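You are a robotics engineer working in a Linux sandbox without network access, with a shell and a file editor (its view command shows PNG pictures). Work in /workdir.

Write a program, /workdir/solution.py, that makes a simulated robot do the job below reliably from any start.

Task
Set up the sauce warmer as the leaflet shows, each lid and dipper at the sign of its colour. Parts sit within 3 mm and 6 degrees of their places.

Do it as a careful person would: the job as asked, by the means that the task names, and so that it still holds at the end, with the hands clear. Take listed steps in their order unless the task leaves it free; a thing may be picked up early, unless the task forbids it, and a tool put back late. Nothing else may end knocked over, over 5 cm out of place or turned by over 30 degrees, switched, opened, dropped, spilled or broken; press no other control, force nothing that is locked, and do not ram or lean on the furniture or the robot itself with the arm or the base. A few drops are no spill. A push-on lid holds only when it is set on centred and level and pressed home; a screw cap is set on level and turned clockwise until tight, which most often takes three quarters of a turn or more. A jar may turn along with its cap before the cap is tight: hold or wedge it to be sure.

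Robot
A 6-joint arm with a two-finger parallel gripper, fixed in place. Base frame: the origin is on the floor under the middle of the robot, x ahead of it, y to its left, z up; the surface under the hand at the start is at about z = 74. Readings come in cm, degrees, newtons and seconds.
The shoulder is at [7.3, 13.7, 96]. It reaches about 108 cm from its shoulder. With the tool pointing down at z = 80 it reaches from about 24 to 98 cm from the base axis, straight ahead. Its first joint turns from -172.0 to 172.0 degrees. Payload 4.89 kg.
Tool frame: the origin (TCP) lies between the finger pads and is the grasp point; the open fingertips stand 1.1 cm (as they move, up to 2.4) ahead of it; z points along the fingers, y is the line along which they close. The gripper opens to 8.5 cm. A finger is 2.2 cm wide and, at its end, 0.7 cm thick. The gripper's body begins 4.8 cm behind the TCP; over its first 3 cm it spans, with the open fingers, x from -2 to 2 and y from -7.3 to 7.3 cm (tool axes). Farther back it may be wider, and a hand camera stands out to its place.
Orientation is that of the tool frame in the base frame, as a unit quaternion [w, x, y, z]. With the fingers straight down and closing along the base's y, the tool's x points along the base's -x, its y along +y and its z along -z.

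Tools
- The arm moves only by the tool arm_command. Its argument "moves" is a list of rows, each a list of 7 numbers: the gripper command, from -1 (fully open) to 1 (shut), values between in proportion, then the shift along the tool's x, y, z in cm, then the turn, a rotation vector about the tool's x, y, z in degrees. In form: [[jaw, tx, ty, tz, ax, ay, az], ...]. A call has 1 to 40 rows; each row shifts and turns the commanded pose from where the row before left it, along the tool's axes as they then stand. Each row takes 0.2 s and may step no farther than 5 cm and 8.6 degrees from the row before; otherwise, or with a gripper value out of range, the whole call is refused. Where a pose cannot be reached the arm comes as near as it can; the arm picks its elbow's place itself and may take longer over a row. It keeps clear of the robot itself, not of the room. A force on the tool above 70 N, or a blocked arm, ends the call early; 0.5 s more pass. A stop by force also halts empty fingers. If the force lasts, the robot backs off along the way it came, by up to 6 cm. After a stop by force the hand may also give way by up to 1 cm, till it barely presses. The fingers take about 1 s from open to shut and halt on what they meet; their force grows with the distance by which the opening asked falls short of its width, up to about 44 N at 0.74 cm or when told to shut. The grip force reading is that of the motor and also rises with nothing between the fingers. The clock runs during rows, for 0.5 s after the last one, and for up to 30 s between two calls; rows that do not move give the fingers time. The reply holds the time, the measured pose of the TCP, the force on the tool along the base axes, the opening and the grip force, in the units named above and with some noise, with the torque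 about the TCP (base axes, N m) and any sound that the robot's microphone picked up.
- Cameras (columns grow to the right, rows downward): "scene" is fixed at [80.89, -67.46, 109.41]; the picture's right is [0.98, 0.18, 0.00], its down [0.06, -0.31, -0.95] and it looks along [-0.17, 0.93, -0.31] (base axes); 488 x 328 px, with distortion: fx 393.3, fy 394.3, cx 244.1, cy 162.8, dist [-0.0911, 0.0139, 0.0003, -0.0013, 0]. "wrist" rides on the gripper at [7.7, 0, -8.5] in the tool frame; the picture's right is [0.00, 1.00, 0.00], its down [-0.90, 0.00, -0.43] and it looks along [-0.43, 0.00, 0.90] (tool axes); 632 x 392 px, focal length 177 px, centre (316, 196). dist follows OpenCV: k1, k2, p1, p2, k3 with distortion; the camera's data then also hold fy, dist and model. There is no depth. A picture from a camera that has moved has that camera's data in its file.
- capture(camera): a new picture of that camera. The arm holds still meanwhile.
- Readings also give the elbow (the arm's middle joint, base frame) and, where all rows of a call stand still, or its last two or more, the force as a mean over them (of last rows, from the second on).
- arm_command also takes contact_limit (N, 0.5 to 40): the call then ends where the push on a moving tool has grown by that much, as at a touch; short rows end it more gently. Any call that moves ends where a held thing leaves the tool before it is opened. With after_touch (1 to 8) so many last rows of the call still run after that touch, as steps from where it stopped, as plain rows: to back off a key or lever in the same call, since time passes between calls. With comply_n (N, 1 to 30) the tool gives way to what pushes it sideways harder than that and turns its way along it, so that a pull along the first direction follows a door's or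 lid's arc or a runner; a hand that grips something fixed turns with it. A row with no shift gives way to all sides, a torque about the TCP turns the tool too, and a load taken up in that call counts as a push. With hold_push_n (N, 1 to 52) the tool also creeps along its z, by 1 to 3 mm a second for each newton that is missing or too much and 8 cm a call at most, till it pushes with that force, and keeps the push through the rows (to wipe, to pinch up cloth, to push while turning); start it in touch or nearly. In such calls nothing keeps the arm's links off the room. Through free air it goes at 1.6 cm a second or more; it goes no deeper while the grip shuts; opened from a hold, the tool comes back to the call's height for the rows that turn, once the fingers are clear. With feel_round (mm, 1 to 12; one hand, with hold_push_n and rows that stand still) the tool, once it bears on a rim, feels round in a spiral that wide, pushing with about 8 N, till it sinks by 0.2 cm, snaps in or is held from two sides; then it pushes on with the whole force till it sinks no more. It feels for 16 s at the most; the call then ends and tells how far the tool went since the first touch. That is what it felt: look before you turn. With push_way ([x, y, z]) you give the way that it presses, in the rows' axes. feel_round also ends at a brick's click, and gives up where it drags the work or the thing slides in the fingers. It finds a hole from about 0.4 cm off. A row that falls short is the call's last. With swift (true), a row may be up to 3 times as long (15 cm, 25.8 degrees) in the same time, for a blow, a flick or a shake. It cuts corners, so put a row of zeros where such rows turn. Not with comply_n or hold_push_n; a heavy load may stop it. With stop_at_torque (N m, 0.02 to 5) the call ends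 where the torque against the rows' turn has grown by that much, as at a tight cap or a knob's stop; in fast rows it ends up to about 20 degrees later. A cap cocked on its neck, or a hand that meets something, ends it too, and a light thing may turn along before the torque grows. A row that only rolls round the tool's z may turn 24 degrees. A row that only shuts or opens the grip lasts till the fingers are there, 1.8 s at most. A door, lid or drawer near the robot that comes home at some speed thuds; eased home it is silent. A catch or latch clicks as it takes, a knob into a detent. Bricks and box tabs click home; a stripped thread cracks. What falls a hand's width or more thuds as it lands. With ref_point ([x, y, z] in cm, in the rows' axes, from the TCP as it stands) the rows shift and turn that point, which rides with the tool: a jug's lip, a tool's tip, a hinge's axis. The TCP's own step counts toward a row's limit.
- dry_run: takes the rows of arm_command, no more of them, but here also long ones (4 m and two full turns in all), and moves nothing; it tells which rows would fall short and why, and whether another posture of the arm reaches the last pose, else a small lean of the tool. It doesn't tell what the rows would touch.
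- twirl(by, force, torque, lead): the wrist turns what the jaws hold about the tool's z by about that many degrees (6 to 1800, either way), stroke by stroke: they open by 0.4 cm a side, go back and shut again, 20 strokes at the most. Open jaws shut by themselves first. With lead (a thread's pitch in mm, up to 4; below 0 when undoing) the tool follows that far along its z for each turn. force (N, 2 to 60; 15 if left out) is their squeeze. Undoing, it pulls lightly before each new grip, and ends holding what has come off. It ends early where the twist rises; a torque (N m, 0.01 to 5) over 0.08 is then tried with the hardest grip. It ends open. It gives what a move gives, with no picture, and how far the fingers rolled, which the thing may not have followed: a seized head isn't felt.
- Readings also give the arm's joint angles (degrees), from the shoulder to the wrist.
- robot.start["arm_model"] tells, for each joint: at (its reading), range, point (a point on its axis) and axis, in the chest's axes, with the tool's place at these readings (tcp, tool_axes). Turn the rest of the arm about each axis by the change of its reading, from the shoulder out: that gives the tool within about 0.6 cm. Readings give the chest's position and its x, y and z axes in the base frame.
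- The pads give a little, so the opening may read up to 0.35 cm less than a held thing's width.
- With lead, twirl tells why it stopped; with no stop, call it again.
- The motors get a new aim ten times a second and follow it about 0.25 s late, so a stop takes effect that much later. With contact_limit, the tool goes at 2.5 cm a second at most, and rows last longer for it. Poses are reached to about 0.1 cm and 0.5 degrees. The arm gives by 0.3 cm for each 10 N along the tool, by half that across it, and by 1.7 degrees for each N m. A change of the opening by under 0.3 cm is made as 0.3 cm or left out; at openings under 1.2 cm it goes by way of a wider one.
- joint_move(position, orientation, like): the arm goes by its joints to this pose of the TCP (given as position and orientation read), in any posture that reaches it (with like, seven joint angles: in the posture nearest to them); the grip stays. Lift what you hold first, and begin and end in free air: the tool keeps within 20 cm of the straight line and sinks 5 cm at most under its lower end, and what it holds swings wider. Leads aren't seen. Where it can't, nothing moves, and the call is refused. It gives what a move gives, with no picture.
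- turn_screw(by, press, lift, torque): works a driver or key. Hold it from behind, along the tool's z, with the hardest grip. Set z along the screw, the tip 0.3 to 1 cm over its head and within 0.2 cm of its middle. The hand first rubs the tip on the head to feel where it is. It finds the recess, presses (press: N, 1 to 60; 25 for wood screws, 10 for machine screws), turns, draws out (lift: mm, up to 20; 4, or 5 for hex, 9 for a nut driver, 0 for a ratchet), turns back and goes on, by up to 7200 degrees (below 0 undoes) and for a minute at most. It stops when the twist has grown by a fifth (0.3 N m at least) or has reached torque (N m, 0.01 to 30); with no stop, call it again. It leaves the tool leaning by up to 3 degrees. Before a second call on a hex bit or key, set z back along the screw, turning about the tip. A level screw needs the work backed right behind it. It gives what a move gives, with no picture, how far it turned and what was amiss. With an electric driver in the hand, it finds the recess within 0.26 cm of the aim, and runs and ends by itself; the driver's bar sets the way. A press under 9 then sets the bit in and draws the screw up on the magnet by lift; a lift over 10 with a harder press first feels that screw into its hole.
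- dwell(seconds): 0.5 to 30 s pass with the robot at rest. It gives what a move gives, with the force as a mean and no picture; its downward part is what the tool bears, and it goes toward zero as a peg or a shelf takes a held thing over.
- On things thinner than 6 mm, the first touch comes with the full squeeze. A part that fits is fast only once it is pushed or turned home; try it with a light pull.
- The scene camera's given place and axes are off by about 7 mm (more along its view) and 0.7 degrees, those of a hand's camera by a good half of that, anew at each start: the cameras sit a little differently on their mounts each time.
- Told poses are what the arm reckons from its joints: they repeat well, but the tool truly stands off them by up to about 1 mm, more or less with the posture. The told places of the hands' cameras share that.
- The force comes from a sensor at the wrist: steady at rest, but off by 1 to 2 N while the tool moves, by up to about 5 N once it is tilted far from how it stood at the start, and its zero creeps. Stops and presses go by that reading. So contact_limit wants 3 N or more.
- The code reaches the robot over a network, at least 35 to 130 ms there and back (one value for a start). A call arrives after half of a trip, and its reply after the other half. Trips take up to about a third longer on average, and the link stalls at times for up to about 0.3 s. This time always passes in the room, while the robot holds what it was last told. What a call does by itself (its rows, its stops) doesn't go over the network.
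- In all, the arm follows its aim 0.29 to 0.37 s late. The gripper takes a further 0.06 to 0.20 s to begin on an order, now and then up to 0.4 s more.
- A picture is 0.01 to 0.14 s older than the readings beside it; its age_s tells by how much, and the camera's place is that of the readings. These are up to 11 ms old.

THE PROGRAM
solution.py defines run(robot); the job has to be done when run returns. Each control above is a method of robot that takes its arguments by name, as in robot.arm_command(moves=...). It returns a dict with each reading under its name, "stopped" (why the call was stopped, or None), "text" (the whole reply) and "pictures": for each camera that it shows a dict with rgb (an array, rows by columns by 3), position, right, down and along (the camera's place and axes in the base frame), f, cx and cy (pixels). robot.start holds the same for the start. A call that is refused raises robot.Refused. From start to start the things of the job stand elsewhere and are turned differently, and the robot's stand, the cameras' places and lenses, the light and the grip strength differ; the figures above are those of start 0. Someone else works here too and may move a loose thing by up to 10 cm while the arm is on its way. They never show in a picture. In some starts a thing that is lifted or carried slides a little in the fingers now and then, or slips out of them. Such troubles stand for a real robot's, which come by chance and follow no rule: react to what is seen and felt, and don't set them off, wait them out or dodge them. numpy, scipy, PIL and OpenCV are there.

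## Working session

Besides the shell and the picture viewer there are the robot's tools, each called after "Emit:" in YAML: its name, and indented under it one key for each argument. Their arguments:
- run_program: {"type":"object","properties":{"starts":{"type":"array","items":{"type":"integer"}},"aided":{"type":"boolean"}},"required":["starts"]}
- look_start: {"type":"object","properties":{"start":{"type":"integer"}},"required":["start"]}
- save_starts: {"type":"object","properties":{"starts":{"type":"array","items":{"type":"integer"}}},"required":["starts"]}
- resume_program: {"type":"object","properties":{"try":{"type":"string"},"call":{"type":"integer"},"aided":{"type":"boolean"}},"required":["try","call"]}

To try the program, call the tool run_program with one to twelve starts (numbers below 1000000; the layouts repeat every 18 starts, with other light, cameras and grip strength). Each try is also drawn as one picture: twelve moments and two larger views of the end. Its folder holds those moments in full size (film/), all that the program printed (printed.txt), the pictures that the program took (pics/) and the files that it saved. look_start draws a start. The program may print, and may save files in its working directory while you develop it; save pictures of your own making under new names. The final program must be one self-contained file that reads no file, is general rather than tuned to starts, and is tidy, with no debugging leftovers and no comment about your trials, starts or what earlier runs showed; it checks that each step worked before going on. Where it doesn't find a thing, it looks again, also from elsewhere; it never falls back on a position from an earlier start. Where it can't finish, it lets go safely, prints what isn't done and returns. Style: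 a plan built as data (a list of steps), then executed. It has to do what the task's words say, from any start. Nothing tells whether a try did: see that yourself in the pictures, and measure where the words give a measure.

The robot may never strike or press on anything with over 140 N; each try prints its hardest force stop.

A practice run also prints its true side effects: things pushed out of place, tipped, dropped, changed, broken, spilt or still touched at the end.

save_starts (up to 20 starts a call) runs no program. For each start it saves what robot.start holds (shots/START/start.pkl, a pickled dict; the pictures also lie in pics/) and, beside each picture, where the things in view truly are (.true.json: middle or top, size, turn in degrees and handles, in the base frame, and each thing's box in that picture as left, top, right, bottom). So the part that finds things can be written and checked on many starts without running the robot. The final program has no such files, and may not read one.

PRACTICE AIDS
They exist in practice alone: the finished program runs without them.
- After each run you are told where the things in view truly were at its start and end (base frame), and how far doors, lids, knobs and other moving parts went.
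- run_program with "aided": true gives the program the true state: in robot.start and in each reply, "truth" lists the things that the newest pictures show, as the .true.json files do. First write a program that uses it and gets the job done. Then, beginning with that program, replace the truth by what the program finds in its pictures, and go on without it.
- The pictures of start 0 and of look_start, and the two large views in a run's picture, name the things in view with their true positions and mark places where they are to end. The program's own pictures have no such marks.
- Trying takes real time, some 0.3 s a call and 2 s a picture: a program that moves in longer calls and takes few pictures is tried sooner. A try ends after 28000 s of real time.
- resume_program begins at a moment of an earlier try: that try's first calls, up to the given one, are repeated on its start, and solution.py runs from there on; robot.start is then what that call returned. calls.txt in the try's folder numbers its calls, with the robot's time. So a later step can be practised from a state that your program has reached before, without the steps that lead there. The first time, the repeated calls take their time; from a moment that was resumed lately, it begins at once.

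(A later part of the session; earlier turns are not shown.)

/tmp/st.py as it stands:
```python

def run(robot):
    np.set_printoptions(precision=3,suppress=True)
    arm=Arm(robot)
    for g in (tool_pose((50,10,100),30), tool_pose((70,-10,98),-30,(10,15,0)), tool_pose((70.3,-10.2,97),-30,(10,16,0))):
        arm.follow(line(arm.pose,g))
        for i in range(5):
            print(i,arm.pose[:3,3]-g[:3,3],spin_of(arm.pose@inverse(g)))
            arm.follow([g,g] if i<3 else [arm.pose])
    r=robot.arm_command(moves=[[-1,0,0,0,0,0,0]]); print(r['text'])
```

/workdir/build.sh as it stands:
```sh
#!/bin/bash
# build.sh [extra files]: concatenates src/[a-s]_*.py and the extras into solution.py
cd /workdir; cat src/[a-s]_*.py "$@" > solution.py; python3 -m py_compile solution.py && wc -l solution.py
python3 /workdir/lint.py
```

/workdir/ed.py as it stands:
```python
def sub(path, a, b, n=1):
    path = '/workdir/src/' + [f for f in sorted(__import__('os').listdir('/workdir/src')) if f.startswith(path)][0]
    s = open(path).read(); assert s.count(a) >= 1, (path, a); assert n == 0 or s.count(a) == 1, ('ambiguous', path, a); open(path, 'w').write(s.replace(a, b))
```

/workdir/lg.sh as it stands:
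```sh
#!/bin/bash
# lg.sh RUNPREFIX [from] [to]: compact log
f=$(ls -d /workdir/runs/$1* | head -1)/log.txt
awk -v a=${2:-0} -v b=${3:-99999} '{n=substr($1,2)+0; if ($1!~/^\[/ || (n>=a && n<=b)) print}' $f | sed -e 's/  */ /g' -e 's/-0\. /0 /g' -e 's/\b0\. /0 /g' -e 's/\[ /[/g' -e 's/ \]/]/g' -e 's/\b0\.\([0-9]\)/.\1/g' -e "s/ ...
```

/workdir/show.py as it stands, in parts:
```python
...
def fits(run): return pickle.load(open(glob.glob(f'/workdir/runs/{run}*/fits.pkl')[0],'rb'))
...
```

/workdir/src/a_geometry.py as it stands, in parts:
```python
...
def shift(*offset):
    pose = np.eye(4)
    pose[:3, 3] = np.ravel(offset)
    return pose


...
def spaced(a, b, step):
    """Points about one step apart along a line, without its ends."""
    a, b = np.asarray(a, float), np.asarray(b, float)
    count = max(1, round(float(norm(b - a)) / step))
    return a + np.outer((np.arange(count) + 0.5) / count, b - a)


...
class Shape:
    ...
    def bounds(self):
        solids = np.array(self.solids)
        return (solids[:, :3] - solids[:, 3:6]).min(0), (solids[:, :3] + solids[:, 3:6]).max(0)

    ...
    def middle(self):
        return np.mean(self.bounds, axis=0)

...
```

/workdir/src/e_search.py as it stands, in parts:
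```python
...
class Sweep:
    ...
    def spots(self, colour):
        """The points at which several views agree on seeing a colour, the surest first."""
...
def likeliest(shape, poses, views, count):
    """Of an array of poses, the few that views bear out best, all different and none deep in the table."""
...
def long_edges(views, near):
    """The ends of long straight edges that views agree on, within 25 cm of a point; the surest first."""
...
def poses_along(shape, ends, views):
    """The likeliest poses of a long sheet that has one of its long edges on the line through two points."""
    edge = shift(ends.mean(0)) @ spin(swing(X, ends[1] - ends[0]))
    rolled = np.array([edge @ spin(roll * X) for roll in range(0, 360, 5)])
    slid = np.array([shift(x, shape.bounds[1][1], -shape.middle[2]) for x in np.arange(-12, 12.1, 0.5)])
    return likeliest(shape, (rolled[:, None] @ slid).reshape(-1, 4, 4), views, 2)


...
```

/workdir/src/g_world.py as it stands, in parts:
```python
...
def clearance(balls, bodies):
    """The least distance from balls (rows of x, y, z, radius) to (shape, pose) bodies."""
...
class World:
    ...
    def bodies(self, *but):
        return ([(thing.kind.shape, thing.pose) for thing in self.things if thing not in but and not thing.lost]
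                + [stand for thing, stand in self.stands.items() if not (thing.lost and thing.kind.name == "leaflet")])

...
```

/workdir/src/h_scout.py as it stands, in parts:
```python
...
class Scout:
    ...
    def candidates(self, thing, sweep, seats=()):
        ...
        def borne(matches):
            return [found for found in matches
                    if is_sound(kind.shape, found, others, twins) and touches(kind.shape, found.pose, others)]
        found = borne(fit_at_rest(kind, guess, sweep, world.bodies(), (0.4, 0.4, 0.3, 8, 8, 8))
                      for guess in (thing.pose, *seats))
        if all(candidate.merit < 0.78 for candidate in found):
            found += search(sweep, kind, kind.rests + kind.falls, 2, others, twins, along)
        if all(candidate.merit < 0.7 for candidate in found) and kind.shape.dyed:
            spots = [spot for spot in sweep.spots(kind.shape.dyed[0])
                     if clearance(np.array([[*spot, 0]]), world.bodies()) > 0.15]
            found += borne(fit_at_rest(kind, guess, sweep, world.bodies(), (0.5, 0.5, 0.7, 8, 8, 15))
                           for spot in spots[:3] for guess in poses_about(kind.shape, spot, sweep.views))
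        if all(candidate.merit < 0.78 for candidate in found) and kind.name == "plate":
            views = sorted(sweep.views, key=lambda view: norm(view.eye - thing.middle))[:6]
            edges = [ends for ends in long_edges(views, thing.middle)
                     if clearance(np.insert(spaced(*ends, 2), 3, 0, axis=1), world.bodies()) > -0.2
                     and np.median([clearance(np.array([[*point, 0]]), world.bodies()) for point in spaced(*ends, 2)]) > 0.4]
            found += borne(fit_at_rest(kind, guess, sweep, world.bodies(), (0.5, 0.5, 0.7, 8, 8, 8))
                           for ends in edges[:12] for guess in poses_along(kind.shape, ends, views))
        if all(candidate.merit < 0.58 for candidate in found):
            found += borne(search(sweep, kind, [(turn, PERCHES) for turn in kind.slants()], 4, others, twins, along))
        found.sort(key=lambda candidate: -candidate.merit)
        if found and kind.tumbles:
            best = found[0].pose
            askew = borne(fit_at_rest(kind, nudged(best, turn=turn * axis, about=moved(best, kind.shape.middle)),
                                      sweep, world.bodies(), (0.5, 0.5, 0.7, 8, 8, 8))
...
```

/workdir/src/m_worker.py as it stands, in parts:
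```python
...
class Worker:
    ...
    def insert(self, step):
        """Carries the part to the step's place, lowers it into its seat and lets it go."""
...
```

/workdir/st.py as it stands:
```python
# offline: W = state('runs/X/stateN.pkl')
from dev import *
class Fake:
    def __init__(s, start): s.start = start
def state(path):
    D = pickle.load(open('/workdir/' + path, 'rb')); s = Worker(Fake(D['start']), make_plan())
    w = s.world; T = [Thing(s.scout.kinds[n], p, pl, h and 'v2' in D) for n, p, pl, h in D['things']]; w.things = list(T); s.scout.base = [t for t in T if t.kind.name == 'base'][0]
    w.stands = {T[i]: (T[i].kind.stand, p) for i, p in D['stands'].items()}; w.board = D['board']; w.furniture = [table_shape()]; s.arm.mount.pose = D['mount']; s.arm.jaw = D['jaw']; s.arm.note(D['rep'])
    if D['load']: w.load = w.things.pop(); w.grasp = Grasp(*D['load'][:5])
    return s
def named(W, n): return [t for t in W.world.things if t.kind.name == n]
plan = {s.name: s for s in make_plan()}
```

```bash
cd /workdir; cat t53.py; cat ed.py; cat src/b_parts.py | sed -n 1,332p
```

```text
# t53.py RUN call...: replay of Scout.candidates
from st import *
import show,cProfile,pstats
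def setup(run,F):
    W=Worker(Fake(pickle.load(open(glob.glob(f'runs/{run}*/state*.pkl')[0],'rb'))['start']),make_plan()); w=W.world; K=W.scout.kinds
    w.board=F['board']; w.furniture=[table_shape()]; w.things=[Thing(K[n],p,lost=l) for (n,p),l in zip(F['others'],F['lost'])]; W.scout.base=w.things[0]; W.arm.mount.pose=F['mount']
    w.stands={Thing(K[n],p):(K[n].stand,p) for n,p in F['stands']}; t=Thing(K[F['kind']],F['pose'],lost=True); w.things.append(t)
    lo,hi,cell=F['grid']; return W,t,Sweep(show.views(run,F),w.board,lo,hi+cell/2,cell)
if __name__=='__main__':
  for a in sys.argv[1:]:
    run,n=a.split(':')
    for F in [F for F in show.fits(run) if F['tag']=='cand' and F['views'][-1][0]==int(n)][:1]:
        W,t,sw=setup(run,F); t0=time.time(); pr=cProfile.Profile(); R=pr.runcall(W.scout.candidates,t,sw,F['seats']) if 'P' in __import__('os').environ else W.scout.candidates(t,sw,F['seats'])
        print(a,F['kind'],f'{time.time()-t0:.0f}s',[f"{x.support:.2f} s{x.shown:.1f} {moved(inverse(W.world.board)@x.pose,t.kind.shape.middle).round(1)} t{angle_between(x.pose[:3,2],Z):.0f}" for x in R[:4]],flush=True)
        if 'P' in __import__('os').environ: pstats.Stats(pr).sort_stats('cumtime').print_stats(14)
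def sub(path, a, b, n=1):
    path = '/workdir/src/' + [f for f in sorted(__import__('os').listdir('/workdir/src')) if f.startswith(path)][0]
    s = open(path).read(); assert s.count(a) >= 1, (path, a); assert n == 0 or s.count(a) == 1, ('ambiguous', path, a); open(path, 'w').write(s.replace(a, b))
# ------------------------------------------------------------------------------------- parts
# A shape's origin is the middle of its foot. The base's x runs along it, its signs are at -y.

TABLE_HEIGHT = 74.0
BOARD_SIZE = np.array([88.0, 34.0])
BOARD_THICKNESS = 1.0
COLOURS = ("red", "green", "yellow")
PITCH = 9.0                                  # between the three places of the warmer
DECK = 1.8                                   # height of the base's deck
CANDLE_Y, DIPPER_Y, SIGN_Y = -1.0, 6.4, -7.84
PANEL_X, PANEL_HEIGHT, SIGN_HEIGHT = 14.0, 8.0, 4.38
PLATE_THICKNESS, RIM_THICKNESS, POT_HEIGHT, LID_PLUG = 0.5, 0.3, 5.2, 0.5


def either_way(*values):
    return sorted({sign * value for value in values for sign in (-1, 1)})


def board_shape():
    shape = Shape(step=1.5)
    shape.box(0, 0, *BOARD_SIZE, -BOARD_THICKNESS, 0, "top")
    shape.paint("wood", [(x, y, 0) for x in range(-43, 44, 2) for y in range(-16, 17, 4)])
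    shape.paint("grey", [(x, y, 0) for x in range(-48, 49, 2) for y in range(-18, 19, 4)
                         if abs(x) > 44 or abs(y) > 17])
    return shape


def leaflet_shape():
    shape = Shape(step=0.7)
    shape.box(0, 14.85, 42.0, 29.7, -0.3, 0, "top")
    shape.paint("white", [(x, y, 0) for x in np.linspace(-20, 20, 21) for y in (0.5, 1.5)]
                + [(x, y, 0) for x in either_way(17, 19, 20.5) for y in (3, 5, 7)])
    return shape


def base_shape():
    shape = Shape(step=0.5)
    shape.box(0, 0, 29.87, 17.47, 0, DECK, "top")
    for x in (-PITCH, 0, PITCH):
        for y, inner, top in ((CANDLE_Y, 2.29, 2.4), (DIPPER_Y, 1.89, 2.95)):
            shape.cylinder(x, y, inner + 0.3, DECK, top, "top foot")
            shape.cylinder(x, y, inner, DECK, top, "foot", cut=True)
            shape.circle(x, y, inner, top - 0.09)
        shape.box(x, SIGN_Y, 5.92, 1.21, DECK, 2.96, "top side foot")
        shape.box(x, SIGN_Y, 5.34, 0.6, DECK, 2.96, cut=True)
        shape.rectangle(x, SIGN_Y, 5.32, 0.57, 2.8)
    for x in (-PANEL_X, PANEL_X):
        shape.box(x, CANDLE_Y, 1.19, 9.68, DECK, 3.97, "top side foot")
        shape.box(x, CANDLE_Y, 0.64, 9.16, DECK, 3.97, cut=True)
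        shape.rectangle(x, CANDLE_Y, 0.62, 9.14, 3.8)
    shape.paint("grey", [(x, y, DECK) for x in (-13, -4.5, 4.5, 13) for y in (-6.5, -3, 2, 5, 8)])
    return shape


def candle_shape():
    shape = Shape(step=0.25)
    shape.cylinder(0, 0, 2.19, 0, 2.18, "top side foot")
    shape.circle(0, 0, 2.0, 2.18)
    shape.paint("white", np.vstack([ring(8) * 1.6, ring(4) * 0.7]) + (0, 0, 2.17), Z)
    shape.paint("grey", ring(8) * 1.3, -Z)
    shape.paint_wall("grey", 2.1, (0.6, 1.6), -0.2)
    shape.mark = np.mgrid[-0.5:0.51:0.1, -0.5:0.51:0.1, 2.3:2.4].reshape(3, -1).T, Z
    return shape


def panel_shape(faces=True):
    """Without its faces, only its corners: all that tells its pose when it is seen edge on."""
    shape = Shape(step=0.3)
    shape.box(0, 0, 0.47, 8.94, 0, PANEL_HEIGHT - 0.02)
    shape.box(0, 0, 0.47, 3.96, PANEL_HEIGHT - 0.02, 8.95)
    shape.box(0, 0, 0.47, 3.44, 8.95, 9.19)
    corners = [(4.47, 0), (4.47, 7.98), (1.98, 7.98), (1.72, 9.19)]
    corners += [(-y, z) for y, z in corners[::-1]]
    for y, z in corners:
        shape.edge(np.array([(x, y, z) for x in (-0.1, 0, 0.1)]), X, 0)
    for side in (-1, 1) if faces else ():
        x = 0.23 * side
        shape.line(*[(x, y, z) for y, z in corners + corners[:1]])
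        for y in either_way(0.8, 2.4):
            shape.line((x, y - 0.19, 2.84), (x, y - 0.19, 6.34), (x, y + 0.19, 6.34),
                       (x, y + 0.19, 2.84), (x, y - 0.19, 2.84), facing=side * X)
    shape.paint("grey", [(0, y, 8.0) for y in either_way(2.6, 3.3, 4)] + [(0, y, 9.1) for y in (-1.3, 0, 1.3)], Z)
    for side in (X, -X):
        shape.paint("grey", [(0, y, z) for y in (-3.5, 0, 3.5) for z in (1.2, 4.5, 7.2)], side)
    return shape


def plate_shape():
    shape = Shape(step=0.45)
    shape.box(0, 0, 30.46, 9.43, 0, PLATE_THICKNESS, "sheet")
    for x in (-PITCH, 0, PITCH):
        shape.cylinder(x, 0, 3.7, 0, PLATE_THICKNESS, "sheet", cut=True)
    for x in (-PANEL_X, PANEL_X):
        shape.box(x, 0, 0.65, 4.19, 0, PLATE_THICKNESS, "sheet", cut=True)
    shape.paint("grey", [(x, y, PLATE_THICKNESS) for x in (-13, -4.5, 4.5, 13) for y in (-3.5, 3.5)])
    return shape


def pot_shape():
    shape = Shape(step=0.3)
    shape.cylinder(0, 0, 4.17, POT_HEIGHT - RIM_THICKNESS, POT_HEIGHT - 0.02, "sheet")
    shape.cylinder(0, 0, 3.58, 0, POT_HEIGHT - RIM_THICKNESS, "side")
    shape.cylinder(0, 0, 3.43, 0.15, POT_HEIGHT - 0.02, "top foot", cut=True)
    shape.circle(0, 0, 3.58, 0, facing=-Z)
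    shape.paint("grey", np.vstack([ring(12) * 3.8, ring(4) * 2]) + (0, 0, POT_HEIGHT - 0.05), Z)
    shape.paint("grey", ring(8) * 2.5, -Z)
    shape.paint_wall("grey", 3.5, (1.2, 3.6), -0.2)
    return shape


def lid_shape(colour):
    shape = Shape(step=0.25)
    shape.cylinder(0, 0, 3.25, 0, LID_PLUG)
    shape.cylinder(0, 0, 4.1, LID_PLUG, 0.8, "sheet")
    shape.cylinder(0, 0, 1.06, 0.8, 3.1, "top side foot")
    shape.dye(colour)
    shape.paint(colour, [(x, y, z) for x, y, _ in ring(4) * 0.6 for z in (1.5, 2.7)], Z)
    shape.paint_wall(colour, 0.6, (1.5, 2.7), 0.5)
    shape.paint("grey", ring(12) * 3.5 + (0, 0, 0.8))
    return shape


def dipper_shape(colour):
    """The stem stands on the cup's +y side."""
    shape = Shape(step=0.25)
    shape.cylinder(0, 0, 1.78, 0, 3.0, "side")
    shape.cylinder(0, 0, 1.62, 0.15, 3.0, cut=True)
    shape.circle(0, 0, 1.65, 3.0, Z)
    shape.circle(0, 0, 1.78, 0, -Z)
    for z in (0, 3.0):
        shape.circle(0, 0, 1.78, z, -Z, flare=1)
    shape.box(0, 1.5, 0.98, 0.22, 3.05, 10.0, "side")
    shape.box(0, 1.5, 1.48, 1.06, 10.08, 13.92, "top side foot")
    shape.dye(colour)
    shape.paint(colour, [(x, 1.5, z) for x in (-0.35, 0.35) for z in (10.7, 11.6, 12.5, 13.4)])
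    return shape


def sign_shape(colour):
    shape = Shape(step=0.25)
    shape.box(0, 0, 5.14, 0.47, 0, SIGN_HEIGHT, "top side foot")
    shape.dye(colour)
    shape.paint(colour, [(x, 0, z) for x in (-2.2, -1.1, 0, 1.1, 2.2) for z in (4.0, 3.5, 1.6)])
    shape.mark = np.mgrid[-2:2.01:0.1, 0:1, 2.6:3.51:0.15].reshape(3, -1).T, 0 * X
    return shape


def blocks(*boxes):
    shape = Shape()
    for box in boxes:
        shape.box(*box)
    return shape


def slotted(length, width, height):
    """A stand for a sheet."""
    shape = blocks((0, 0, length, width, 0, height))
    shape.box(0, 0, length - 0.65, width - 0.65, 0, height, cut=True)
    return shape


def table_shape():
    """The board and the table, sunk a little under what lies on them, and the wall, in the board's frame."""
    return blocks((0, 0, *BOARD_SIZE, -2, -0.1), (0, 20, 146, 79, -5, -0.1 - BOARD_THICKNESS),
                  (0, 62, 200, 8, -5, 80))


@dataclass(frozen=True, eq=False)
class Grasp:
    """A way to hold a part: the tool's pose in the part's frame."""
    tool: np.ndarray
    width: float
    cost: float
    sidle: float = 0.0              # the fingers come in from this far along the tool's x
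    wedging: tuple = ()             # the tool's poses from closing the fingers on, if it then leans over
    grounded: bool = False          # the fingertips go down to what the part lies on
    rearing: tuple = ()             # the part is first turned up: about which point, and which way then points up
    makeshift: bool = False         # it is not sure enough to put the part into its seat
    blind: bool = False             # the camera cannot tell how the part slides in it
    profile: Shape = None           # what shows of the part in the fingers, if that is not its shape

    @property
    def first(self):
        """The tool's pose in which the fingers close."""
        return self.wedging[0] if self.wedging else self.tool

    @property
    def opening(self):
        return min(self.width + (0.95 if self.grounded else 1.2), FULL_OPENING)


def grasps(points, closings, width, leans, depths, cost=0.0, sidles=(0.0,), **traits):
    """Grasps from above, leaning about the closing line, with the tips some depth past a point."""
    result = []
    for point, closing, lean, sidle in itertools.product(points, closings, leans, sidles):
        axes, along = np.eye(4), -X if closing[2] else -Z
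        axes[:3, :3] = np.c_[cross(closing, along), closing, along]
        result += [Grasp(shift(point) @ axes @ spin(lean * Y) @ shift(0, 0, depth - fingertip(width)),
                         width, cost + min(abs(lean), 75) / 50 + 0.7 * rank, sidle, **traits)
                   for rank, depth in enumerate(depths)]
    return result


def all_round(points, closings, width, depth, leans=range(-180, 180, 20), **traits):
    """Grasps that only serve to get a part out of an awkward place."""
    return grasps(points, closings, width, leans, (depth,), 1.5, makeshift=True, **traits)


def flat_grasps(height, closings, width, leans, **traits):
    """Grasps on the edges of a sheet that lies flat: the fingers' lowest corners are at its far face."""
    result = []
    for grasp in grasps([0 * X], closings, width, either_way(*leans), (0,), 2, grounded=True, **traits):
        down = unit(grasp.tool[:3, 2] * (1, 1, 0))
        corners = moved(grasp.tool, [(x, 0, fingertip(width)) for x in (-1.1, 1.1)])
        lowest = corners[(corners @ (down + 0.01 * Z)).argmax()]
        result.append(dataclasses.replace(grasp, tool=shift(0.1 * down + height * Z - lowest) @ grasp.tool))
    return result


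def plate_grasps():
    """The plate is too wide for the fingers, and too heavy to stay level when pinched off its middle.

    So a bridge between its holes is pinched and raised and, while the far end still rests, the hand
    leans over until one finger is under the bridge and the other on top. Where there is no room
    under the plate for that, it is raised on its far end until it is steep enough to hang in the pinch.
    """
    result = []
    for side in (-1, 1):
        bridge = np.array([side * PITCH / 2, 0, PLATE_THICKNESS / 2])
        result += grasps([bridge], (X, -X), 1.45, [0], (0.25,), cost=3, grounded=True, makeshift=True,
                         rearing=(-side * 15.23 * X, moved(spin(side * 58 * Y), Z)))
        for grasp in grasps([bridge], (X, -X), 1.45, [0], (1.35,)):
            *path, tool = [nudged(shift(-0.5 * Z) @ grasp.tool, lift * Z, -lean * side * Y, bridge)
                           for lift, lean in ((2.0, 13), (2.7, 26), (2.7, 55), (0, 43))]
            result.append(dataclasses.replace(grasp, tool=tool, wedging=(grasp.tool, *path), grounded=True))
    return result


@dataclass(frozen=True, eq=False)
class Kind:
    name: str
    shape: Shape
    symmetry: int           # so many turns about its z leave it the same; 0 if it is round
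    rests: tuple            # how it may stand: (turn, heights of its lowest point over the board)
    tumbles: tuple = ()     # the turns in which it may lie after a fall, the handiest first
    grasps: tuple = ()
    stand: Shape = None     # what holds it up at the start
    entry: float = 0.0      # how deep it goes into its seat
    drop: float = 0.0       # how far over its seat the fingers have to let it go
    play: float = 0.0       # how far off the middle of its seat it is sure to go in
    steady: tuple = (0,)    # the tilts at which it can be let go on the board, to end up standing
    heavy: bool = False     # it sags in the fingers, shoves what it falls on, and is put down only on its stand

    def equivalents(self, pose):
        """The poses that are the same as one, for all that shows."""
        return [pose @ spin(turn * Z) for turn in range(0, 360, 360 // (self.symmetry or 24))]

    @property
    def falls(self):
        """The rests in which it may lie on the board or the table."""
        return tuple((turn, [height]) for turn in self.tumbles for height in (0, -BOARD_THICKNESS))

    def slants(self):
        """Turns in which it may lie or lean on other things after a fall, unless they are too many to try."""
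        rolls = range(0, 360 // self.symmetry, 45) if self.symmetry else [0]
        leaning = [spin_of(spin(tilt * X) @ spin(roll * Z)) for tilt in range(20, 180, 25) for roll in rolls]
        return [0 * X, *self.tumbles, *leaning] if self.tumbles and self.symmetry != 1 and not self.heavy else []


def make_kinds():
    on_board, on_table = (0 * X, [0.0]), (0 * X, [-BOARD_THICKNESS])

    def anywhere(tilt):
        return on_board, on_table, (tilt * X, [-BOARD_THICKNESS])
    rolled = [spin_of(spin((94.5 + 6.5 * np.cos(np.radians(roll))) * X) @ spin(roll * Z))
              for roll in range(0, 360, 40)]
    both_x, both_y, both_z, edge_on = (X, -X), (Y, -Y), (Z, -Z), panel_shape(faces=False)
    kinds = [
        Kind("leaflet", leaflet_shape(), 1, ((60 * X, [-0.8]),), stand=blocks((0, 14, 41.6, 27, -15, -0.3))),
        Kind("base", base_shape(), 1, (on_board,)),
        Kind("plate", plate_shape(), 2, ((0 * X, [1.5]),), (0 * X,), plate_grasps(),
             blocks(*[(x, 0, 0.6, 11, -1.5, 0) for x in either_way(PITCH / 2)]), entry=1.2, play=0.04,
             heavy=True),
        Kind("pot", pot_shape(), 0, anywhere(15), (-97 * Y, 180 * Y),
             grasps([(0, 0, 5.05)], [Y], 8.3, either_way(0, 12, 24, 36), (0.8,), sidles=(-3, 3))
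             + grasps([(0, 0, 2.0)], [Y], 7.16, either_way(*range(60, 181, 15)), (0.8,), cost=1)
             + all_round([(2.6, 0, 2.6)], both_z, 5.2, 0.8, [0])
             + all_round([(3.8, 0, 5.05)], both_x, 0.74, 0.8, either_way(0, 25, 50)),
             entry=4.9, drop=0.9, play=0.05),
        Kind("candle", candle_shape(), 0, anywhere(19), (-90 * Y, 180 * Y),
             grasps([(0, 0, 1.75)], [Y], 4.38, either_way(0, 12, 24, 36, 48, 60), (0.8, 0.45))
             + grasps([(0, 0, 1.0)], [Y], 4.38, either_way(*range(75, 181, 15)), (0.6, 0), cost=1)
             + all_round([(1.2, 0, 1.1)], both_z, 2.18, 0.6, [0]), entry=0.6),
        *(Kind(f"{colour} lid", lid_shape(colour), 0, anywhere(15), (-141 * Y, 180 * Y),
               grasps([(0, 0, 2.4)], [Y], 2.2, either_way(0, 12, 24, 36, 48), (1.15, 0.7))
               + all_round([(0, 0, 2.2)], [Y], 2.2, 0.6, either_way(60, 75, 90, 105))
               + all_round([(0, 0, 0.65)], [Y], 8.2, 0.8, either_way(*range(45, 136, 15)))
               + all_round([(0, 0, 0.65)], [Y], 8.2, 0.8, either_way(150, 165, 180), sidles=(-3, 3))
               + all_round([(2.7, 0, 0.4)], both_z, 0.8, 0.5, [0]), entry=0.5, play=0.1, steady=(0, 30, 55))
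          for colour in COLOURS),
        *(Kind(f"{colour} sign", sign_shape(colour), 2, (on_board,), (90 * X,),
               grasps([(0, 0, 3.4)], both_x, 5.2, either_way(*range(0, 100, 12)), (1.4, 0.9))
               + grasps(np.outer((0.8, 2.0, 3.2), Z), both_x, 5.2, either_way(*range(45, 181, 15)), (0.3,), cost=0.5)
               + flat_grasps(3.4, both_x, 5.2, (35, 48, 60, 90, 115))
               + all_round([(0, 0, 2.2)], both_z, 4.38, 0.3, either_way(90), grounded=True)
               + all_round([(0, 0, 2.2)], both_y, 0.5, -0.8, range(-180, 180, 30)),
               slotted(6.1, 1.3, 1.25), entry=1.2)
          for colour in COLOURS),
        *(Kind(f"{colour} dipper", dipper_shape(colour), 1, (on_board, on_table), rolled,
               grasps([(0, 1.5, 12.2)], both_y, 1.2, either_way(0, 15, 30, 45, 60), (1.5,))
               + grasps([(0, 1.5, 12.2)], both_x, 1.6, either_way(0, 15, 30, 45, 60), (1.5,))
               + grasps([(0, 0, 1.8)], ring(24), 3.6, either_way(40, 50, 62, 75, 90, 105, 120), (0.6,),
                        makeshift=True, blind=True)
               + all_round([(0, -0.4, 1.5)], both_z, 3.0, 0.5)
               + all_round([(0, 1.5, 5.5), (0, 1.5, 8)], both_x, 0.98, 0.5, either_way(60, 90, 120))
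               + all_round([(0, 1.5, 12)], both_x, 1.6, 0.3, either_way(75, 90, 110, 130))
               + all_round([(0, 1.5, 12)], both_y, 1.2, 0.3, either_way(75, 90, 110, 130)),
               entry=1.2)
          for colour in COLOURS),
        Kind("panel", panel_shape(), 2, (on_board,), (90 * Y,),
             grasps([(0, 0, 8.0)], both_x, 0.5, either_way(0, 15, 30, 45), (1.5,), profile=edge_on)
             + grasps([(0, y, 7.0) for y in either_way(2.8)], both_x, 0.5, either_way(*range(0, 61, 15)), (1.5,),
                      cost=1, profile=edge_on)
             + flat_grasps(8.8, both_y, 3.96, (35, 45, 55), rearing=(0 * X, Z))
             + all_round([(0, y, 4.0) for y in either_way(3.3)], both_z, 7.98, 0.3, (0, 180), grounded=True)
             + all_round([(0, y, 4.0) for y in either_way(3.3)], both_z, 7.98, 0.3, range(-180, 180, 30))
             + all_round([(0, y, z) for y in (-3.2, 0, 3.2) for z in (1.2, 4, 6.8)], both_x, 0.5, 0,
                         range(-180, 180, 30)),
             slotted(1.3, 9.9, 1.6), entry=2.2, steady=())]
    return {kind.name: kind for kind in kinds}
```

```bash
cd /workdir; python3 - <<'E'
from ed import sub
sub('h_', '''            edges = [ends for ends in long_edges(views, thing.middle)
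                     if clearance(np.insert(spaced(*ends, 2), 3, 0, axis=1), world.bodies()) > -0.2
                     and np.median([clearance(np.array([[*point, 0]]), world.bodies()) for point in spaced(*ends, 2)]) > 0.4]
''','''            edges = [ends for ends in long_edges(views, thing.middle)
                     if np.median([world.room_at(point) for point in spaced(*ends, 2)]) > 0.4]
''')
sub('h_', '''            spots = [spot for spot in sweep.spots(kind.shape.dyed[0])
                     if clearance(np.array([[*spot, 0]]), world.bodies()) > 0.15]
''','''            spots = [spot for spot in sweep.spots(kind.shape.dyed[0]) if world.room_at(spot) > 0.15]
''')
sub('g_', '''    @property
    def carried(self):''','''    def room_at(self, point):
        """How far a point is from the nearest thing."""
        return clearance(np.array([[*point, 0]]), self.bodies())

    @property
    def carried(self):''')
sub('e_', '''    slid = np.array([shift(x, shape.bounds[1][1], -shape.middle[2]) for x in np.arange(-12, 12.1, 0.5)])
    return likeliest(shape, (rolled[:, None] @ slid).reshape(-1, 4, 4), views, 2)
''','''    slid = np.array([shift(x, y, -shape.middle[2]) for x in np.arange(-12, 12.1, 0.5) for y in shape.bounds[:, 1]])
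    return likeliest(shape, (rolled[rolled[:, 2, 2] > 0, None] @ slid).reshape(-1, 4, 4), views, 2)
''')
E
grep -n "def bounds" -A6 src/a_geometry.py; ./build.sh; python3 - <<'E'
import sys; sys.path.insert(0,'/workdir')
import show
for run in ('044_start9','044_start13','045','046','047','048','050'):
    try: print(run,[(F['kind'],F['views'][-1][0]) for F in show.fits(run) if F['tag']=='cand'])
    except Exception as e: print(run,e)
E
```

```text
246:    def bounds(self):
247-        solids = np.array(self.solids)
248-        return (solids[:, :3] - solids[:, 3:6]).min(0), (solids[:, :3] + solids[:, 3:6]).max(0)
249-
250-    @functools.cached_property
251-    def middle(self):
252-        return np.mean(self.bounds, axis=0)
2319 solution.py
long lines: []
044_start9 [('plate', 195), ('plate', 207), ('plate', 219)]
044_start13 [('plate', 170), ('plate', 179), ('plate', 210), ('plate', 219), ('plate', 231), ('plate', 240), ('yellow dipper', 265), ('yellow dipper', 274), ('yellow dipper', 302), ('green dipper', 327), ('green dipper', 336), ('yellow dipper', 364), ('green dipper', 387), ('green dipper', 410), ('red dipper', 454), ('red dipper', 466), ('red dipper', 475), ('yellow dipper', 503), ('red dipper', 527), ('yellow sign', 577), ('yellow sign', 586), ('yellow dipper', 614), ('green sign', 664), ('green sign', 673), ('yellow dipper', 701), ('red sign', 753), ('red sign', 762), ('red sign', 802), ('red sign', 811), ('yellow dipper', 839), ('red sign', 865), ('red sign', 893), ('yellow dipper', 961)]
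045 [('base', 195), ('base', 204), ('plate', 216), ('plate', 225), ('leaflet', 256), ('leaflet', 265), ('base', 287), ('base', 296), ('plate', 308), ('plate', 317), ('base', 358), ('base', 367), ('plate', 379), ('plate', 388), ('base', 429), ('base', 438), ('plate', 450), ('plate', 459), ('base', 500), ('base', 509), ('plate', 521), ('plate', 530), ('base', 571), ('base', 580), ('plate', 592), ('plate', 601), ('base', 642), ('base', 651), ('plate', 663), ('plate', 672), ('base', 713), ('base', 722), ('plate', 734), ('plate', 743)]
046 []
047 [('plate', 347)]
048 []
050 [('base', 196), ('base', 205), ('plate', 217), ('plate', 229), ('plate', 241), ('candle', 269)]
```

```bash
cd /workdir; sed -i 's/for y in shape.bounds\[:, 1\]\])/for _, y, _ in shape.bounds])/' src/e_search.py; ./build.sh; timeout 560 python3 t53.py 050:217 047:347 045:216 044_start9:195 044_start13:170 044_start13:210 044_start13:265 044_start13:327 044_start13:454
```

```text
2319 solution.py
long lines: []
050:217 plate 12s ['0.82 s1.9 [-12.3   0.3   6.9] t55', '0.82 s1.9 [-12.3   0.3   6.9] t55', '0.82 s1.9 [-12.3   0.3   6.9] t55', '0.82 s1.9 [-12.3   0.3   6.9] t55']Traceback (most recent call last):
  File "/workdir/t53.py", line 13, in <module>
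    W,t,sw=setup(run,F); t0=time.time(); pr=cProfile.Profile(); R=pr.runcall(W.scout.candidates,t,sw,F['seats']) if 'P' in __import__('os').environ else W.scout.candidates(t,sw,F['seats'])
           ~~~~~^^^^^^^
  File "/workdir/t53.py", line 5, in setup
    W=Worker(Fake(pickle.load(open(glob.glob(f'runs/{run}*/state*.pkl')[0],'rb'))['start']),make_plan()); w=W.world; K=W.scout.kinds
                                   ~~~~~~~~~~~~~~~~~~~~~~~~~~~~~~~~~~~~^^^
IndexError: list index out of range
```

```bash
cd /workdir; ls runs/047* | head -20; timeout 560 python3 t53.py 045:216 044_start9:195 044_start13:170 044_start13:210 044_start13:265 044_start13:327 044_start13:454; ./lg.sh 044_start13 260 470 | grep "cands\|found again\|examine"
```

```text
calls.txt
film
film.png
fits.pkl
log.txt
pics
printed.txt
solution.py
045:216 plate 14s ['0.62 s1.4 [-16.5  -0.9   0.2] t0']
044_start9:195 plate 11s []
044_start13:170 plate 7s ['0.92 s1.5 [-25.5  -2.6   1.7] t0', '0.40 s1.5 [-25.5   0.2   1.8] t0', '0.35 s0.9 [-25.5 -18.6   1.8] t0']
044_start13:210 plate 2s ['0.90 s1.5 [-25.5  -2.6   1.8] t0', '0.40 s1.5 [-25.5   0.2   1.8] t0']
044_start13:265 yellow dipper 4s ['0.75 s1.1 [-9.  13.   8.8] t0']
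044_start13:327 green dipper 11s ['0.70 s1.4 [10.4 16.7  2.4] t113', '0.69 s1.4 [10.4 16.6  2.3] t114', '0.69 s1.4 [10.3 16.6  2.2] t115', '0.54 s1.4 [10.2 16.9  2.7] t108']
044_start13:454 red dipper 7s []
[265] cands ['e0.75 c1.0 s1.1 [-9. 13. 8.8] t0']
[274] cands ['e0.66 c1.0 s1.0 [-9. 13. 8.8] t0', 'e0.66 c1.0 s1.0 [-9. 13. 8.8] t0', 'e0.65 c1.0 s1.0 [-9. 13. 8.8] t0']
[274] examine yellow dipper True e0.66 c1.0 s1.0 [-.01 0 -.03] [0 0 .3] | true [.12 .1 -.19] tilt 0
[274] found again yellow dipper [-9. 13. 12.1] -> [-9. 13. 8.8] tilt 0
[302] cands ['e0.70 c1.0 s1.0 [-9. 12.9 8.7] t0', 'e0.68 c1.0 s1.0 [-9.1 12.9 8.8] t0', 'e0.68 c1.0 s1.0 [-9.1 12.9 8.8] t0']
[302] examine yellow dipper True e0.70 c1.0 s1.0 [.06 -.02 -.06] [.3 .3 2.6] | true [.11 .12 -.14] tilt 0 inbase [-9.03 6.54 8.8]
[327] cands ['e0.70 c1.0 s1.4 [10.4 16.6 2.3] t114', 'e0.69 c1.0 s1.4 [10.3 16.6 2.2] t115', 'e0.69 c1.0 s1.4 [10.4 16.6 2.3] t114']
[336] cands ['e0.69 c1.0 s1.5 [10.4 16.6 2.3] t115']
[336] examine green dipper True e0.69 c1.0 s1.5 [.1 .01 -.04] [-.4 1.4 8.6] | true [.17 .08 -.09] tilt 113
[336] found again green dipper [5.8 10.3 17.5] -> [10.4 16.6 2.3] tilt 115
[364] cands ['e0.69 c1.0 s1.0 [-9. 13. 8.8] t0', 'e0.68 c1.0 s1.0 [-9. 13. 8.8] t0', 'e0.68 c1.0 s1.0 [-9. 13. 8.8] t0']
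[364] examine yellow dipper True e0.69 c1.0 s1.0 [.05 -.02 .06] [.1 .3 1.6] | true [.12 .11 -.26] tilt 0 inbase [-9.04 6.52 8.8]
[387] cands ['e0.74 c1.0 s1.6 [8.7 -10.3 1.5] t92', 'e0.51 c1.0 s1.6 [8.9 -10.2 1.4] t93', 'e0.47 c1.0 s1.6 [6.1 -11.3 1.2] t95']
[387] examine green dipper True e0.74 c1.0 s1.6 [-.17 .51 -.09] [1.1 -3.7 -23.2] | true [.08 .02 -.14] tilt 92
[410] cands ['e0.69 c1.0 s1.1 [-36.2 6.1 7.] t0', 'e0.69 c1.0 s1.1 [-36.2 6.1 7.] t0', 'e0.68 c1.0 s1.1 [-36.2 6.1 7.] t0']
[410] examine green dipper True e0.69 c1.0 s1.1 [.26 .22 .17] [-.1 0 -11.7] | true [.16 .15 -.21] tilt 0
[454] cands []
[466] cands ['e0.69 c1.0 s2.8 [8. 17.9 4.3] t93', 'e0.38 c1.0 s0.6 [21.3 -10. 8.9] t157', 'e0.39 c1.0 s0.5 [19.8 -12.5 11.4] t164']
```

```bash
cd /workdir; rm -f inject.txt resume.txt; echo 40 > maxtrouble.txt; cp -r src src_bak_051; ./build.sh
```

```text
2319 solution.py
long lines: []
```

Emit:
run_program:
  starts: [36,37]

```text
start 36: the program ran to its end; ended at 1469 s after 638 calls; force stops 0; side effects: none; picture: runs/051_start36/film.png
truly, at the start (base frame, cm): warmer base middle [50.9, 28.7, 77.0], turned 133.0 degrees; warming candle middle [40.5, 18.7, 76.1], turned -144.0 degrees; sauce pot middle [11.4, 48.7, 77.4], turned -52.0 degrees; yellow knob lid middle [82.7, -7.3, 76.3], turned -119.0 degrees; yellow dipper middle [92.0, 22.6, 75.9], turned -57.0 degrees; yellow dhal sign middle [62.8, -4.5, 77.2], turned -45.0 degrees; warming candle middle [56.8, -7.0, 75.7], turned -17.0 degrees; sauce pot middle [23.3, 52.1, 77.6], turned -45.0 degrees; green knob lid middle [91.2, 1.4, 76.3], turned 138.0 degrees; green dipper middle [70.9, 1.8, 82.0], turned -121.0 degrees; green chutney sign middle [66.7, -0.5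, 77.2], turned -45.0 degrees; warming candle middle [42.3, 7.5, 75.7], turned 159.0 degrees; sauce pot middle [28.1, 61.9, 77.6], turned -147.0 degrees; red knob lid middle [72.8, -17.4, 76.3], turned 79.0 degrees; red dipper middle [77.2, 8.2, 82.0], turned 53.0 degrees; red sambal sign middle [56.4, 1.9, 77.2], turned -45.0 degrees
truly, at the end (base frame, cm): warmer base middle [50.9, 28.7, 77.0], turned 133.0 degrees; warming candle middle [57.7, 22.7, 77.9], turned -146.0 degrees; sauce pot middle [45.4, 36.0, 83.0], turned -105.0 degrees; yellow knob lid middle [57.7, 22.8, 86.6], turned -92.0 degrees; yellow dipper middle [52.1, 17.7, 83.8], turned 133.0 degrees; yellow dhal sign middle [62.7, 27.4, 79.0], turned 133.0 degrees; warming candle middle [51.6, 29.3, 77.9], turned 42.0 degrees; sauce pot middle [51.7, 29.3, 83.0], turned -87.0 degrees; green knob lid middle [51.7, 29.3, 86.6], turned 165.0 degrees; green dipper middle [46.0, 24.2, 83.8], turned 133.0 degrees; warming candle middle [45.5, 35.9, 77.9], turned -159.0 degrees; sauce pot middle [57.7, 22.8, 83.0], turned -169.0 degrees; red knob lid middle [45.4, 36.0, 86.6], turned 59.0 degrees; red dipper middle [40.1, 30.8, 83.8], turned 132.0 degrees; end panel middle [61.2, 19.0, 81.4], turned -47.0 degrees; end panel middle [42.1, 39.6, 81.4], turned -47.0 degrees
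yellow dipper: not where it was: yellow dipper
yellow dipper: not where it was: yellow dipper
yellow dipper: not where it was: yellow dipper
yellow dipper: it did not stay as it was put down
the warmer is set up

start 37: the program ran to its end; ended at 980 s after 486 calls; force stops 0; side effects: none; picture: runs/051_start37/film.png
truly, at the start (base frame, cm): warmer base middle [45.5, -23.5, 77.0], turned -90.0 degrees; warming candle middle [32.9, -21.4, 76.1], turned 179.0 degrees; sauce pot middle [27.0, 17.4, 77.6], turned 14.0 degrees; yellow knob lid middle [39.9, -65.7, 76.6], turned 138.0 degrees; yellow dipper middle [64.0, -53.0, 75.9], turned -90.0 degrees; yellow dhal sign middle [26.5, -52.5, 77.2], turned -90.0 degrees; warming candle middle [20.5, -7.5, 75.7], turned -27.0 degrees; sauce pot middle [38.4, 19.7, 77.6], turned -81.0 degrees; green knob lid middle [52.8, -65.7, 76.6], turned 45.0 degrees; green dipper middle [38.7, -49.5, 82.0], turned -7.0 degrees; green chutney sign middle [32.0, -52.5, 77.2], turned -90.0 degrees; warming candle middle [22.7, -35.2, 76.1], turned -115.0 degrees; sauce pot middle [54.9, 22.3, 77.2], turned 48.0 degrees; red knob lid middle [26.3, -68.9, 76.3], turned -72.0 degrees; red dipper middle [45.4, -52.5, 82.0], turned -90.0 degrees; red sambal sign middle [26.5, -43.5, 77.2], turned -90.0 degrees
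truly, at the end (base frame, cm): warmer base middle [45.5, -23.5, 77.0], turned -90.0 degrees; warming candle middle [44.5, -14.6, 77.9], turned -135.0 degrees; sauce pot middle [44.3, -32.4, 83.0], turned -51.0 degrees; yellow knob lid middle [44.5, -14.5, 86.6], turned 168.0 degrees; yellow dipper middle [52.0, -14.4, 83.8], turned -90.0 degrees; yellow dhal sign middle [37.7, -14.5, 79.0], turned 90.0 degrees; sauce pot middle [44.5, -14.5, 83.0], turned -131.0 degrees; green knob lid middle [44.5, -23.5, 86.6], turned 60.0 degrees; green dipper middle [52.1, -23.4, 83.8], turned -90.0 degrees; green chutney sign middle [37.7, -23.5, 79.0], turned -90.0 degrees; warming candle middle [44.5, -23.5, 77.9], turned -84.0 degrees; sauce pot middle [44.5, -23.5, 83.0], turned -4.0 degrees; red knob lid middle [44.3, -32.4, 86.6], turned -43.0 degrees; red dipper middle [52.1, -32.4, 83.8], turned -90.0 degrees; red sambal sign middle [37.7, -32.5, 79.0], turned 90.0 degrees; end panel middle [44.5, -37.5, 81.4], turned -90.0 degrees
the warmer is set up
```

View /workdir/runs/051_start36/film.png

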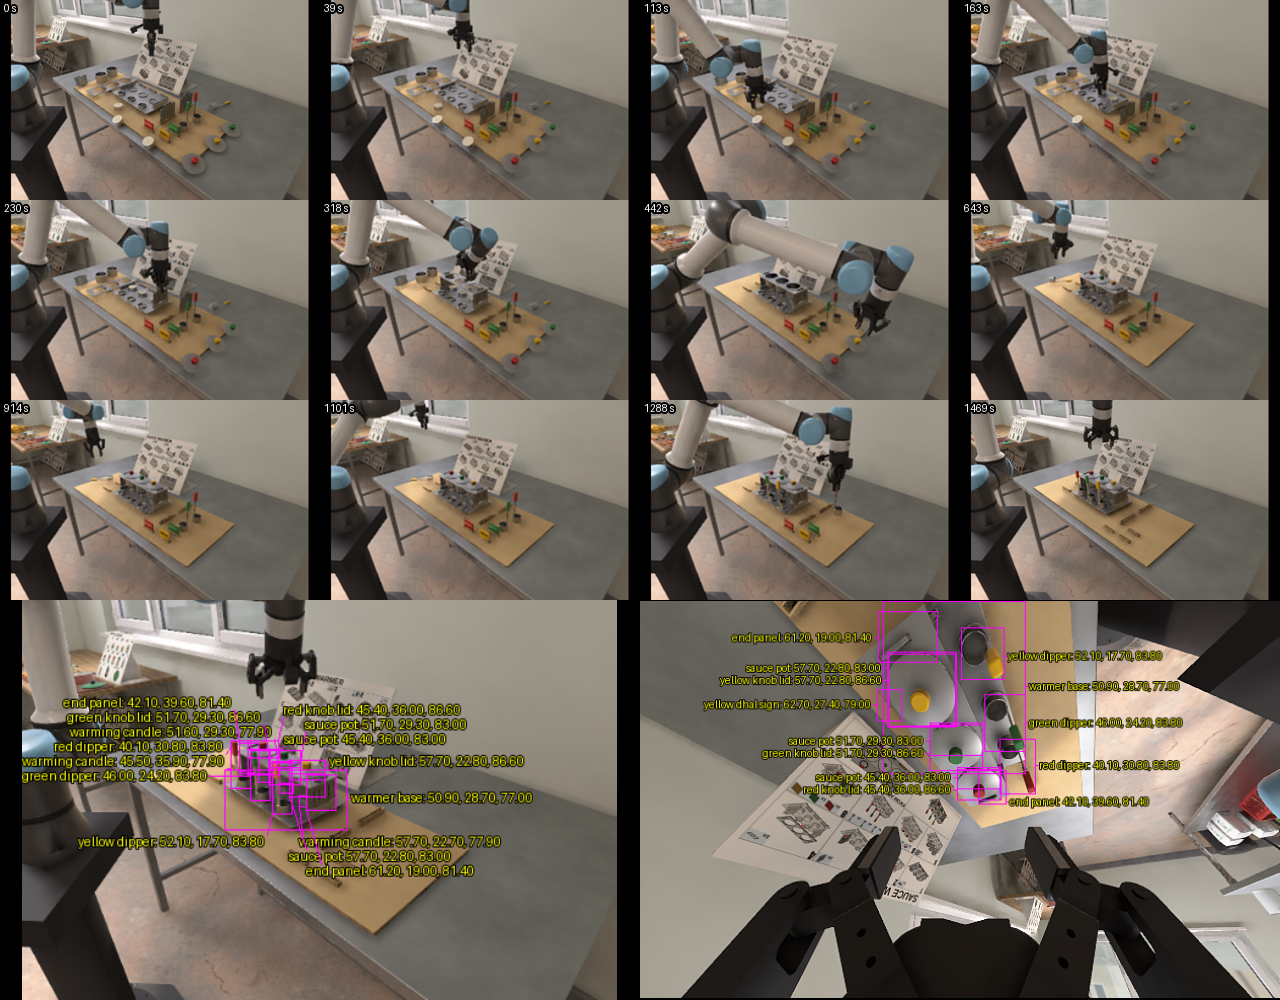

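```bash
cd /workdir; ls runs/051_start36; ls runs/051_start36/film; ls runs/051_start36/pics | tail -5
```

```text
calls.txt
film
film.png
pics
printed.txt
solution.py
00_0s.png
01_39s.png
02_113s.png
03_163s.png
04_230s.png
05_318s.png
06_442s.png
07_643s.png
08_914s.png
09_1101s.png
10_1288s.png
11_1469s.png
685_wrist.png
689_wrist.json
689_wrist.png
692_wrist.json
692_wrist.png
```

```bash
cd /workdir; ls -l --time-style=full-iso runs/051_start3[67]/printed.txt runs/051_start3[67]/solution.py runs/051_start3[67]/film.png| cut -c30-; cat pic.py; grep -n capture runs/051_start36/calls.txt | tail -8; head -3 runs/051_start36/calls.txt; ls runs/051_start36/pics | grep png | tail -8
```

```text
447 1970-01-01 00:00:00.000000000 +0000 runs/051_start36/film.png
212 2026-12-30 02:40:50.085583585 +0000 runs/051_start36/printed.txt
264 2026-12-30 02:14:44.493750269 +0000 runs/051_start36/solution.py
231 1970-01-01 00:00:00.000000000 +0000 runs/051_start37/film.png
 21 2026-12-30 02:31:06.873609776 +0000 runs/051_start37/printed.txt
264 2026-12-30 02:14:44.157754758 +0000 runs/051_start37/solution.py
# pic.py RUN cols scale call...: montage of the wrist pictures taken at these calls
import sys,glob,cv2,numpy as np
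d=glob.glob(f'/workdir/runs/{sys.argv[1]}*/')[0]; cols,s=int(sys.argv[2]),float(sys.argv[3])
caps=[int(l.split()[0]) for l in open(d+'calls.txt') if 'capture' in l]; files=sorted((f for f in glob.glob(d+'pics/*_wrist.png') if '/000_' not in f),key=lambda f:int(f.split('/')[-1].split('_')[0])); caps=caps[-len(files):]
ims=[]
for n in map(int,sys.argv[4:]):
    i=int(np.argmin(abs(np.array(caps)-n))); im=cv2.resize((255*(cv2.imread(files[i])/255.)**.8).astype(np.uint8),None,fx=s,fy=s,interpolation=cv2.INTER_AREA if s<1 else cv2.INTER_CUBIC); cv2.putText(im,str(caps[i]),(3,14),0,.5,(0,255,255),1); ims.append(im)
while len(ims)%cols: ims.append(ims[0]*0)
cv2.imwrite('/workdir/v/a.png',np.vstack([np.hstack(ims[i:i+cols]) for i in range(0,len(ims),cols)]))
614:614 1427.2 s capture
617:617 1431.8 s capture
620:620 1435.5 s capture
623:623 1439.6 s capture
626:626 1443.8 s capture
629:629 1447.9 s capture
633:633 1459.3 s capture
636:636 1463.4 s capture
1 0.2 s dry_run
2 4.5 s arm_command
3 4.6 s capture
669_wrist.png
673_wrist.png
676_wrist.png
679_wrist.png
682_wrist.png
685_wrist.png
689_wrist.png
692_wrist.png
```

```bash
cd /workdir; python3 pic.py 051_start36 2 1 617 620 623 626
```

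```text
(no output)
```

View /workdir/v/a.png

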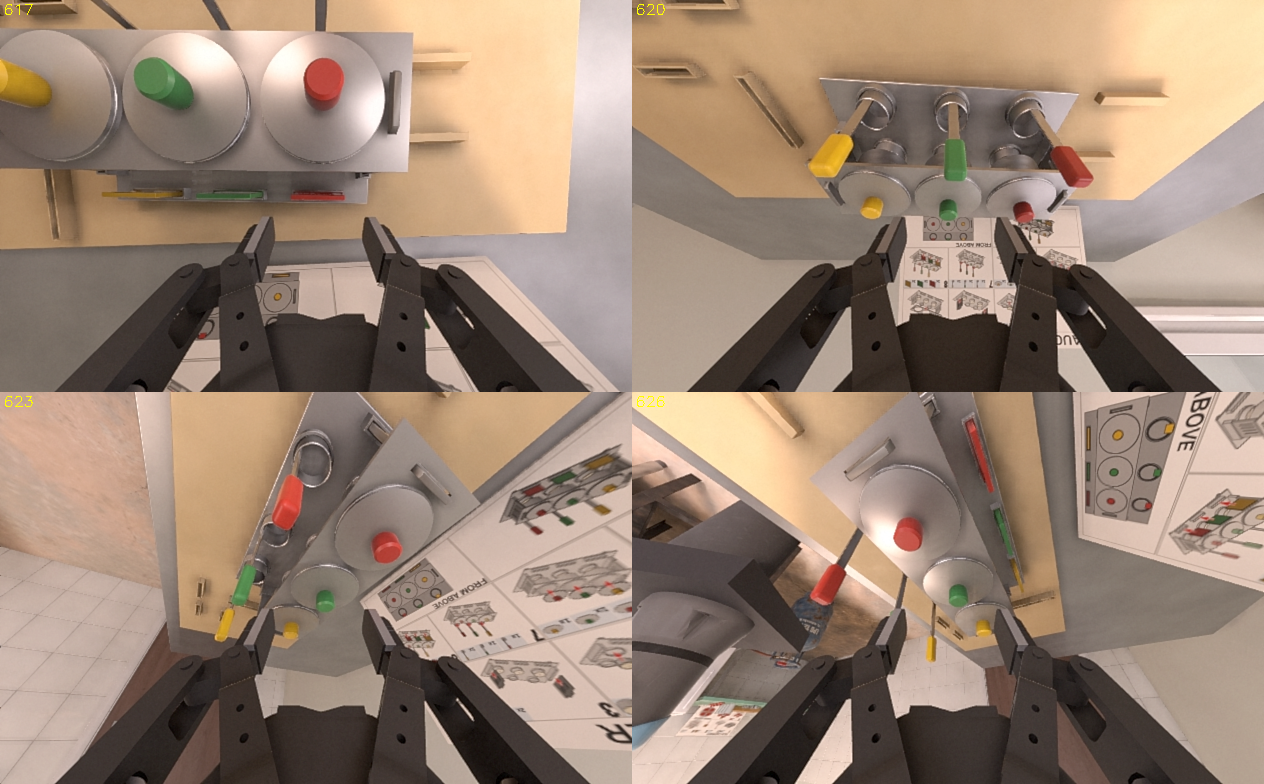

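```bash
cd /workdir; awk '$2>560 && $2<1250 && /capture/{printf "%s:%d ",$1,$2}' runs/051_start36/calls.txt
```

```text
279:570 283:580 286:587 292:600 295:606 298:614 302:647 305:655 308:658 311:660 314:663 317:678 320:683 323:691 327:725 330:730 333:733 336:736 339:738 342:749 345:754 348:762 352:797 355:803 358:806 361:808 364:811 367:825 370:830 373:838 377:871 381:881 384:888 386:890 392:908 395:913 398:921 401:930 404:933 407:935 410:938 413:952 416:957 419:965 422:973 425:977 428:981 431:984 434:1010 437:1015 440:1023 443:1031 446:1036 449:1044 452:1054 455:1061 458:1065 461:1070 464:1105 467:1110 470:1118 474:1146 478:1156 481:1161 487:1176 490:1181 493:1189 497:1200 501:1210 504:1215 506:1218 514:1231 518:1237 522:1247 
```

```bash
cd /workdir; python3 pic.py 051_start36 4 0.6 298 302 305 317 320 323 327 352 377 381 384 386 392 395 398 401
```

```text
(no output)
```

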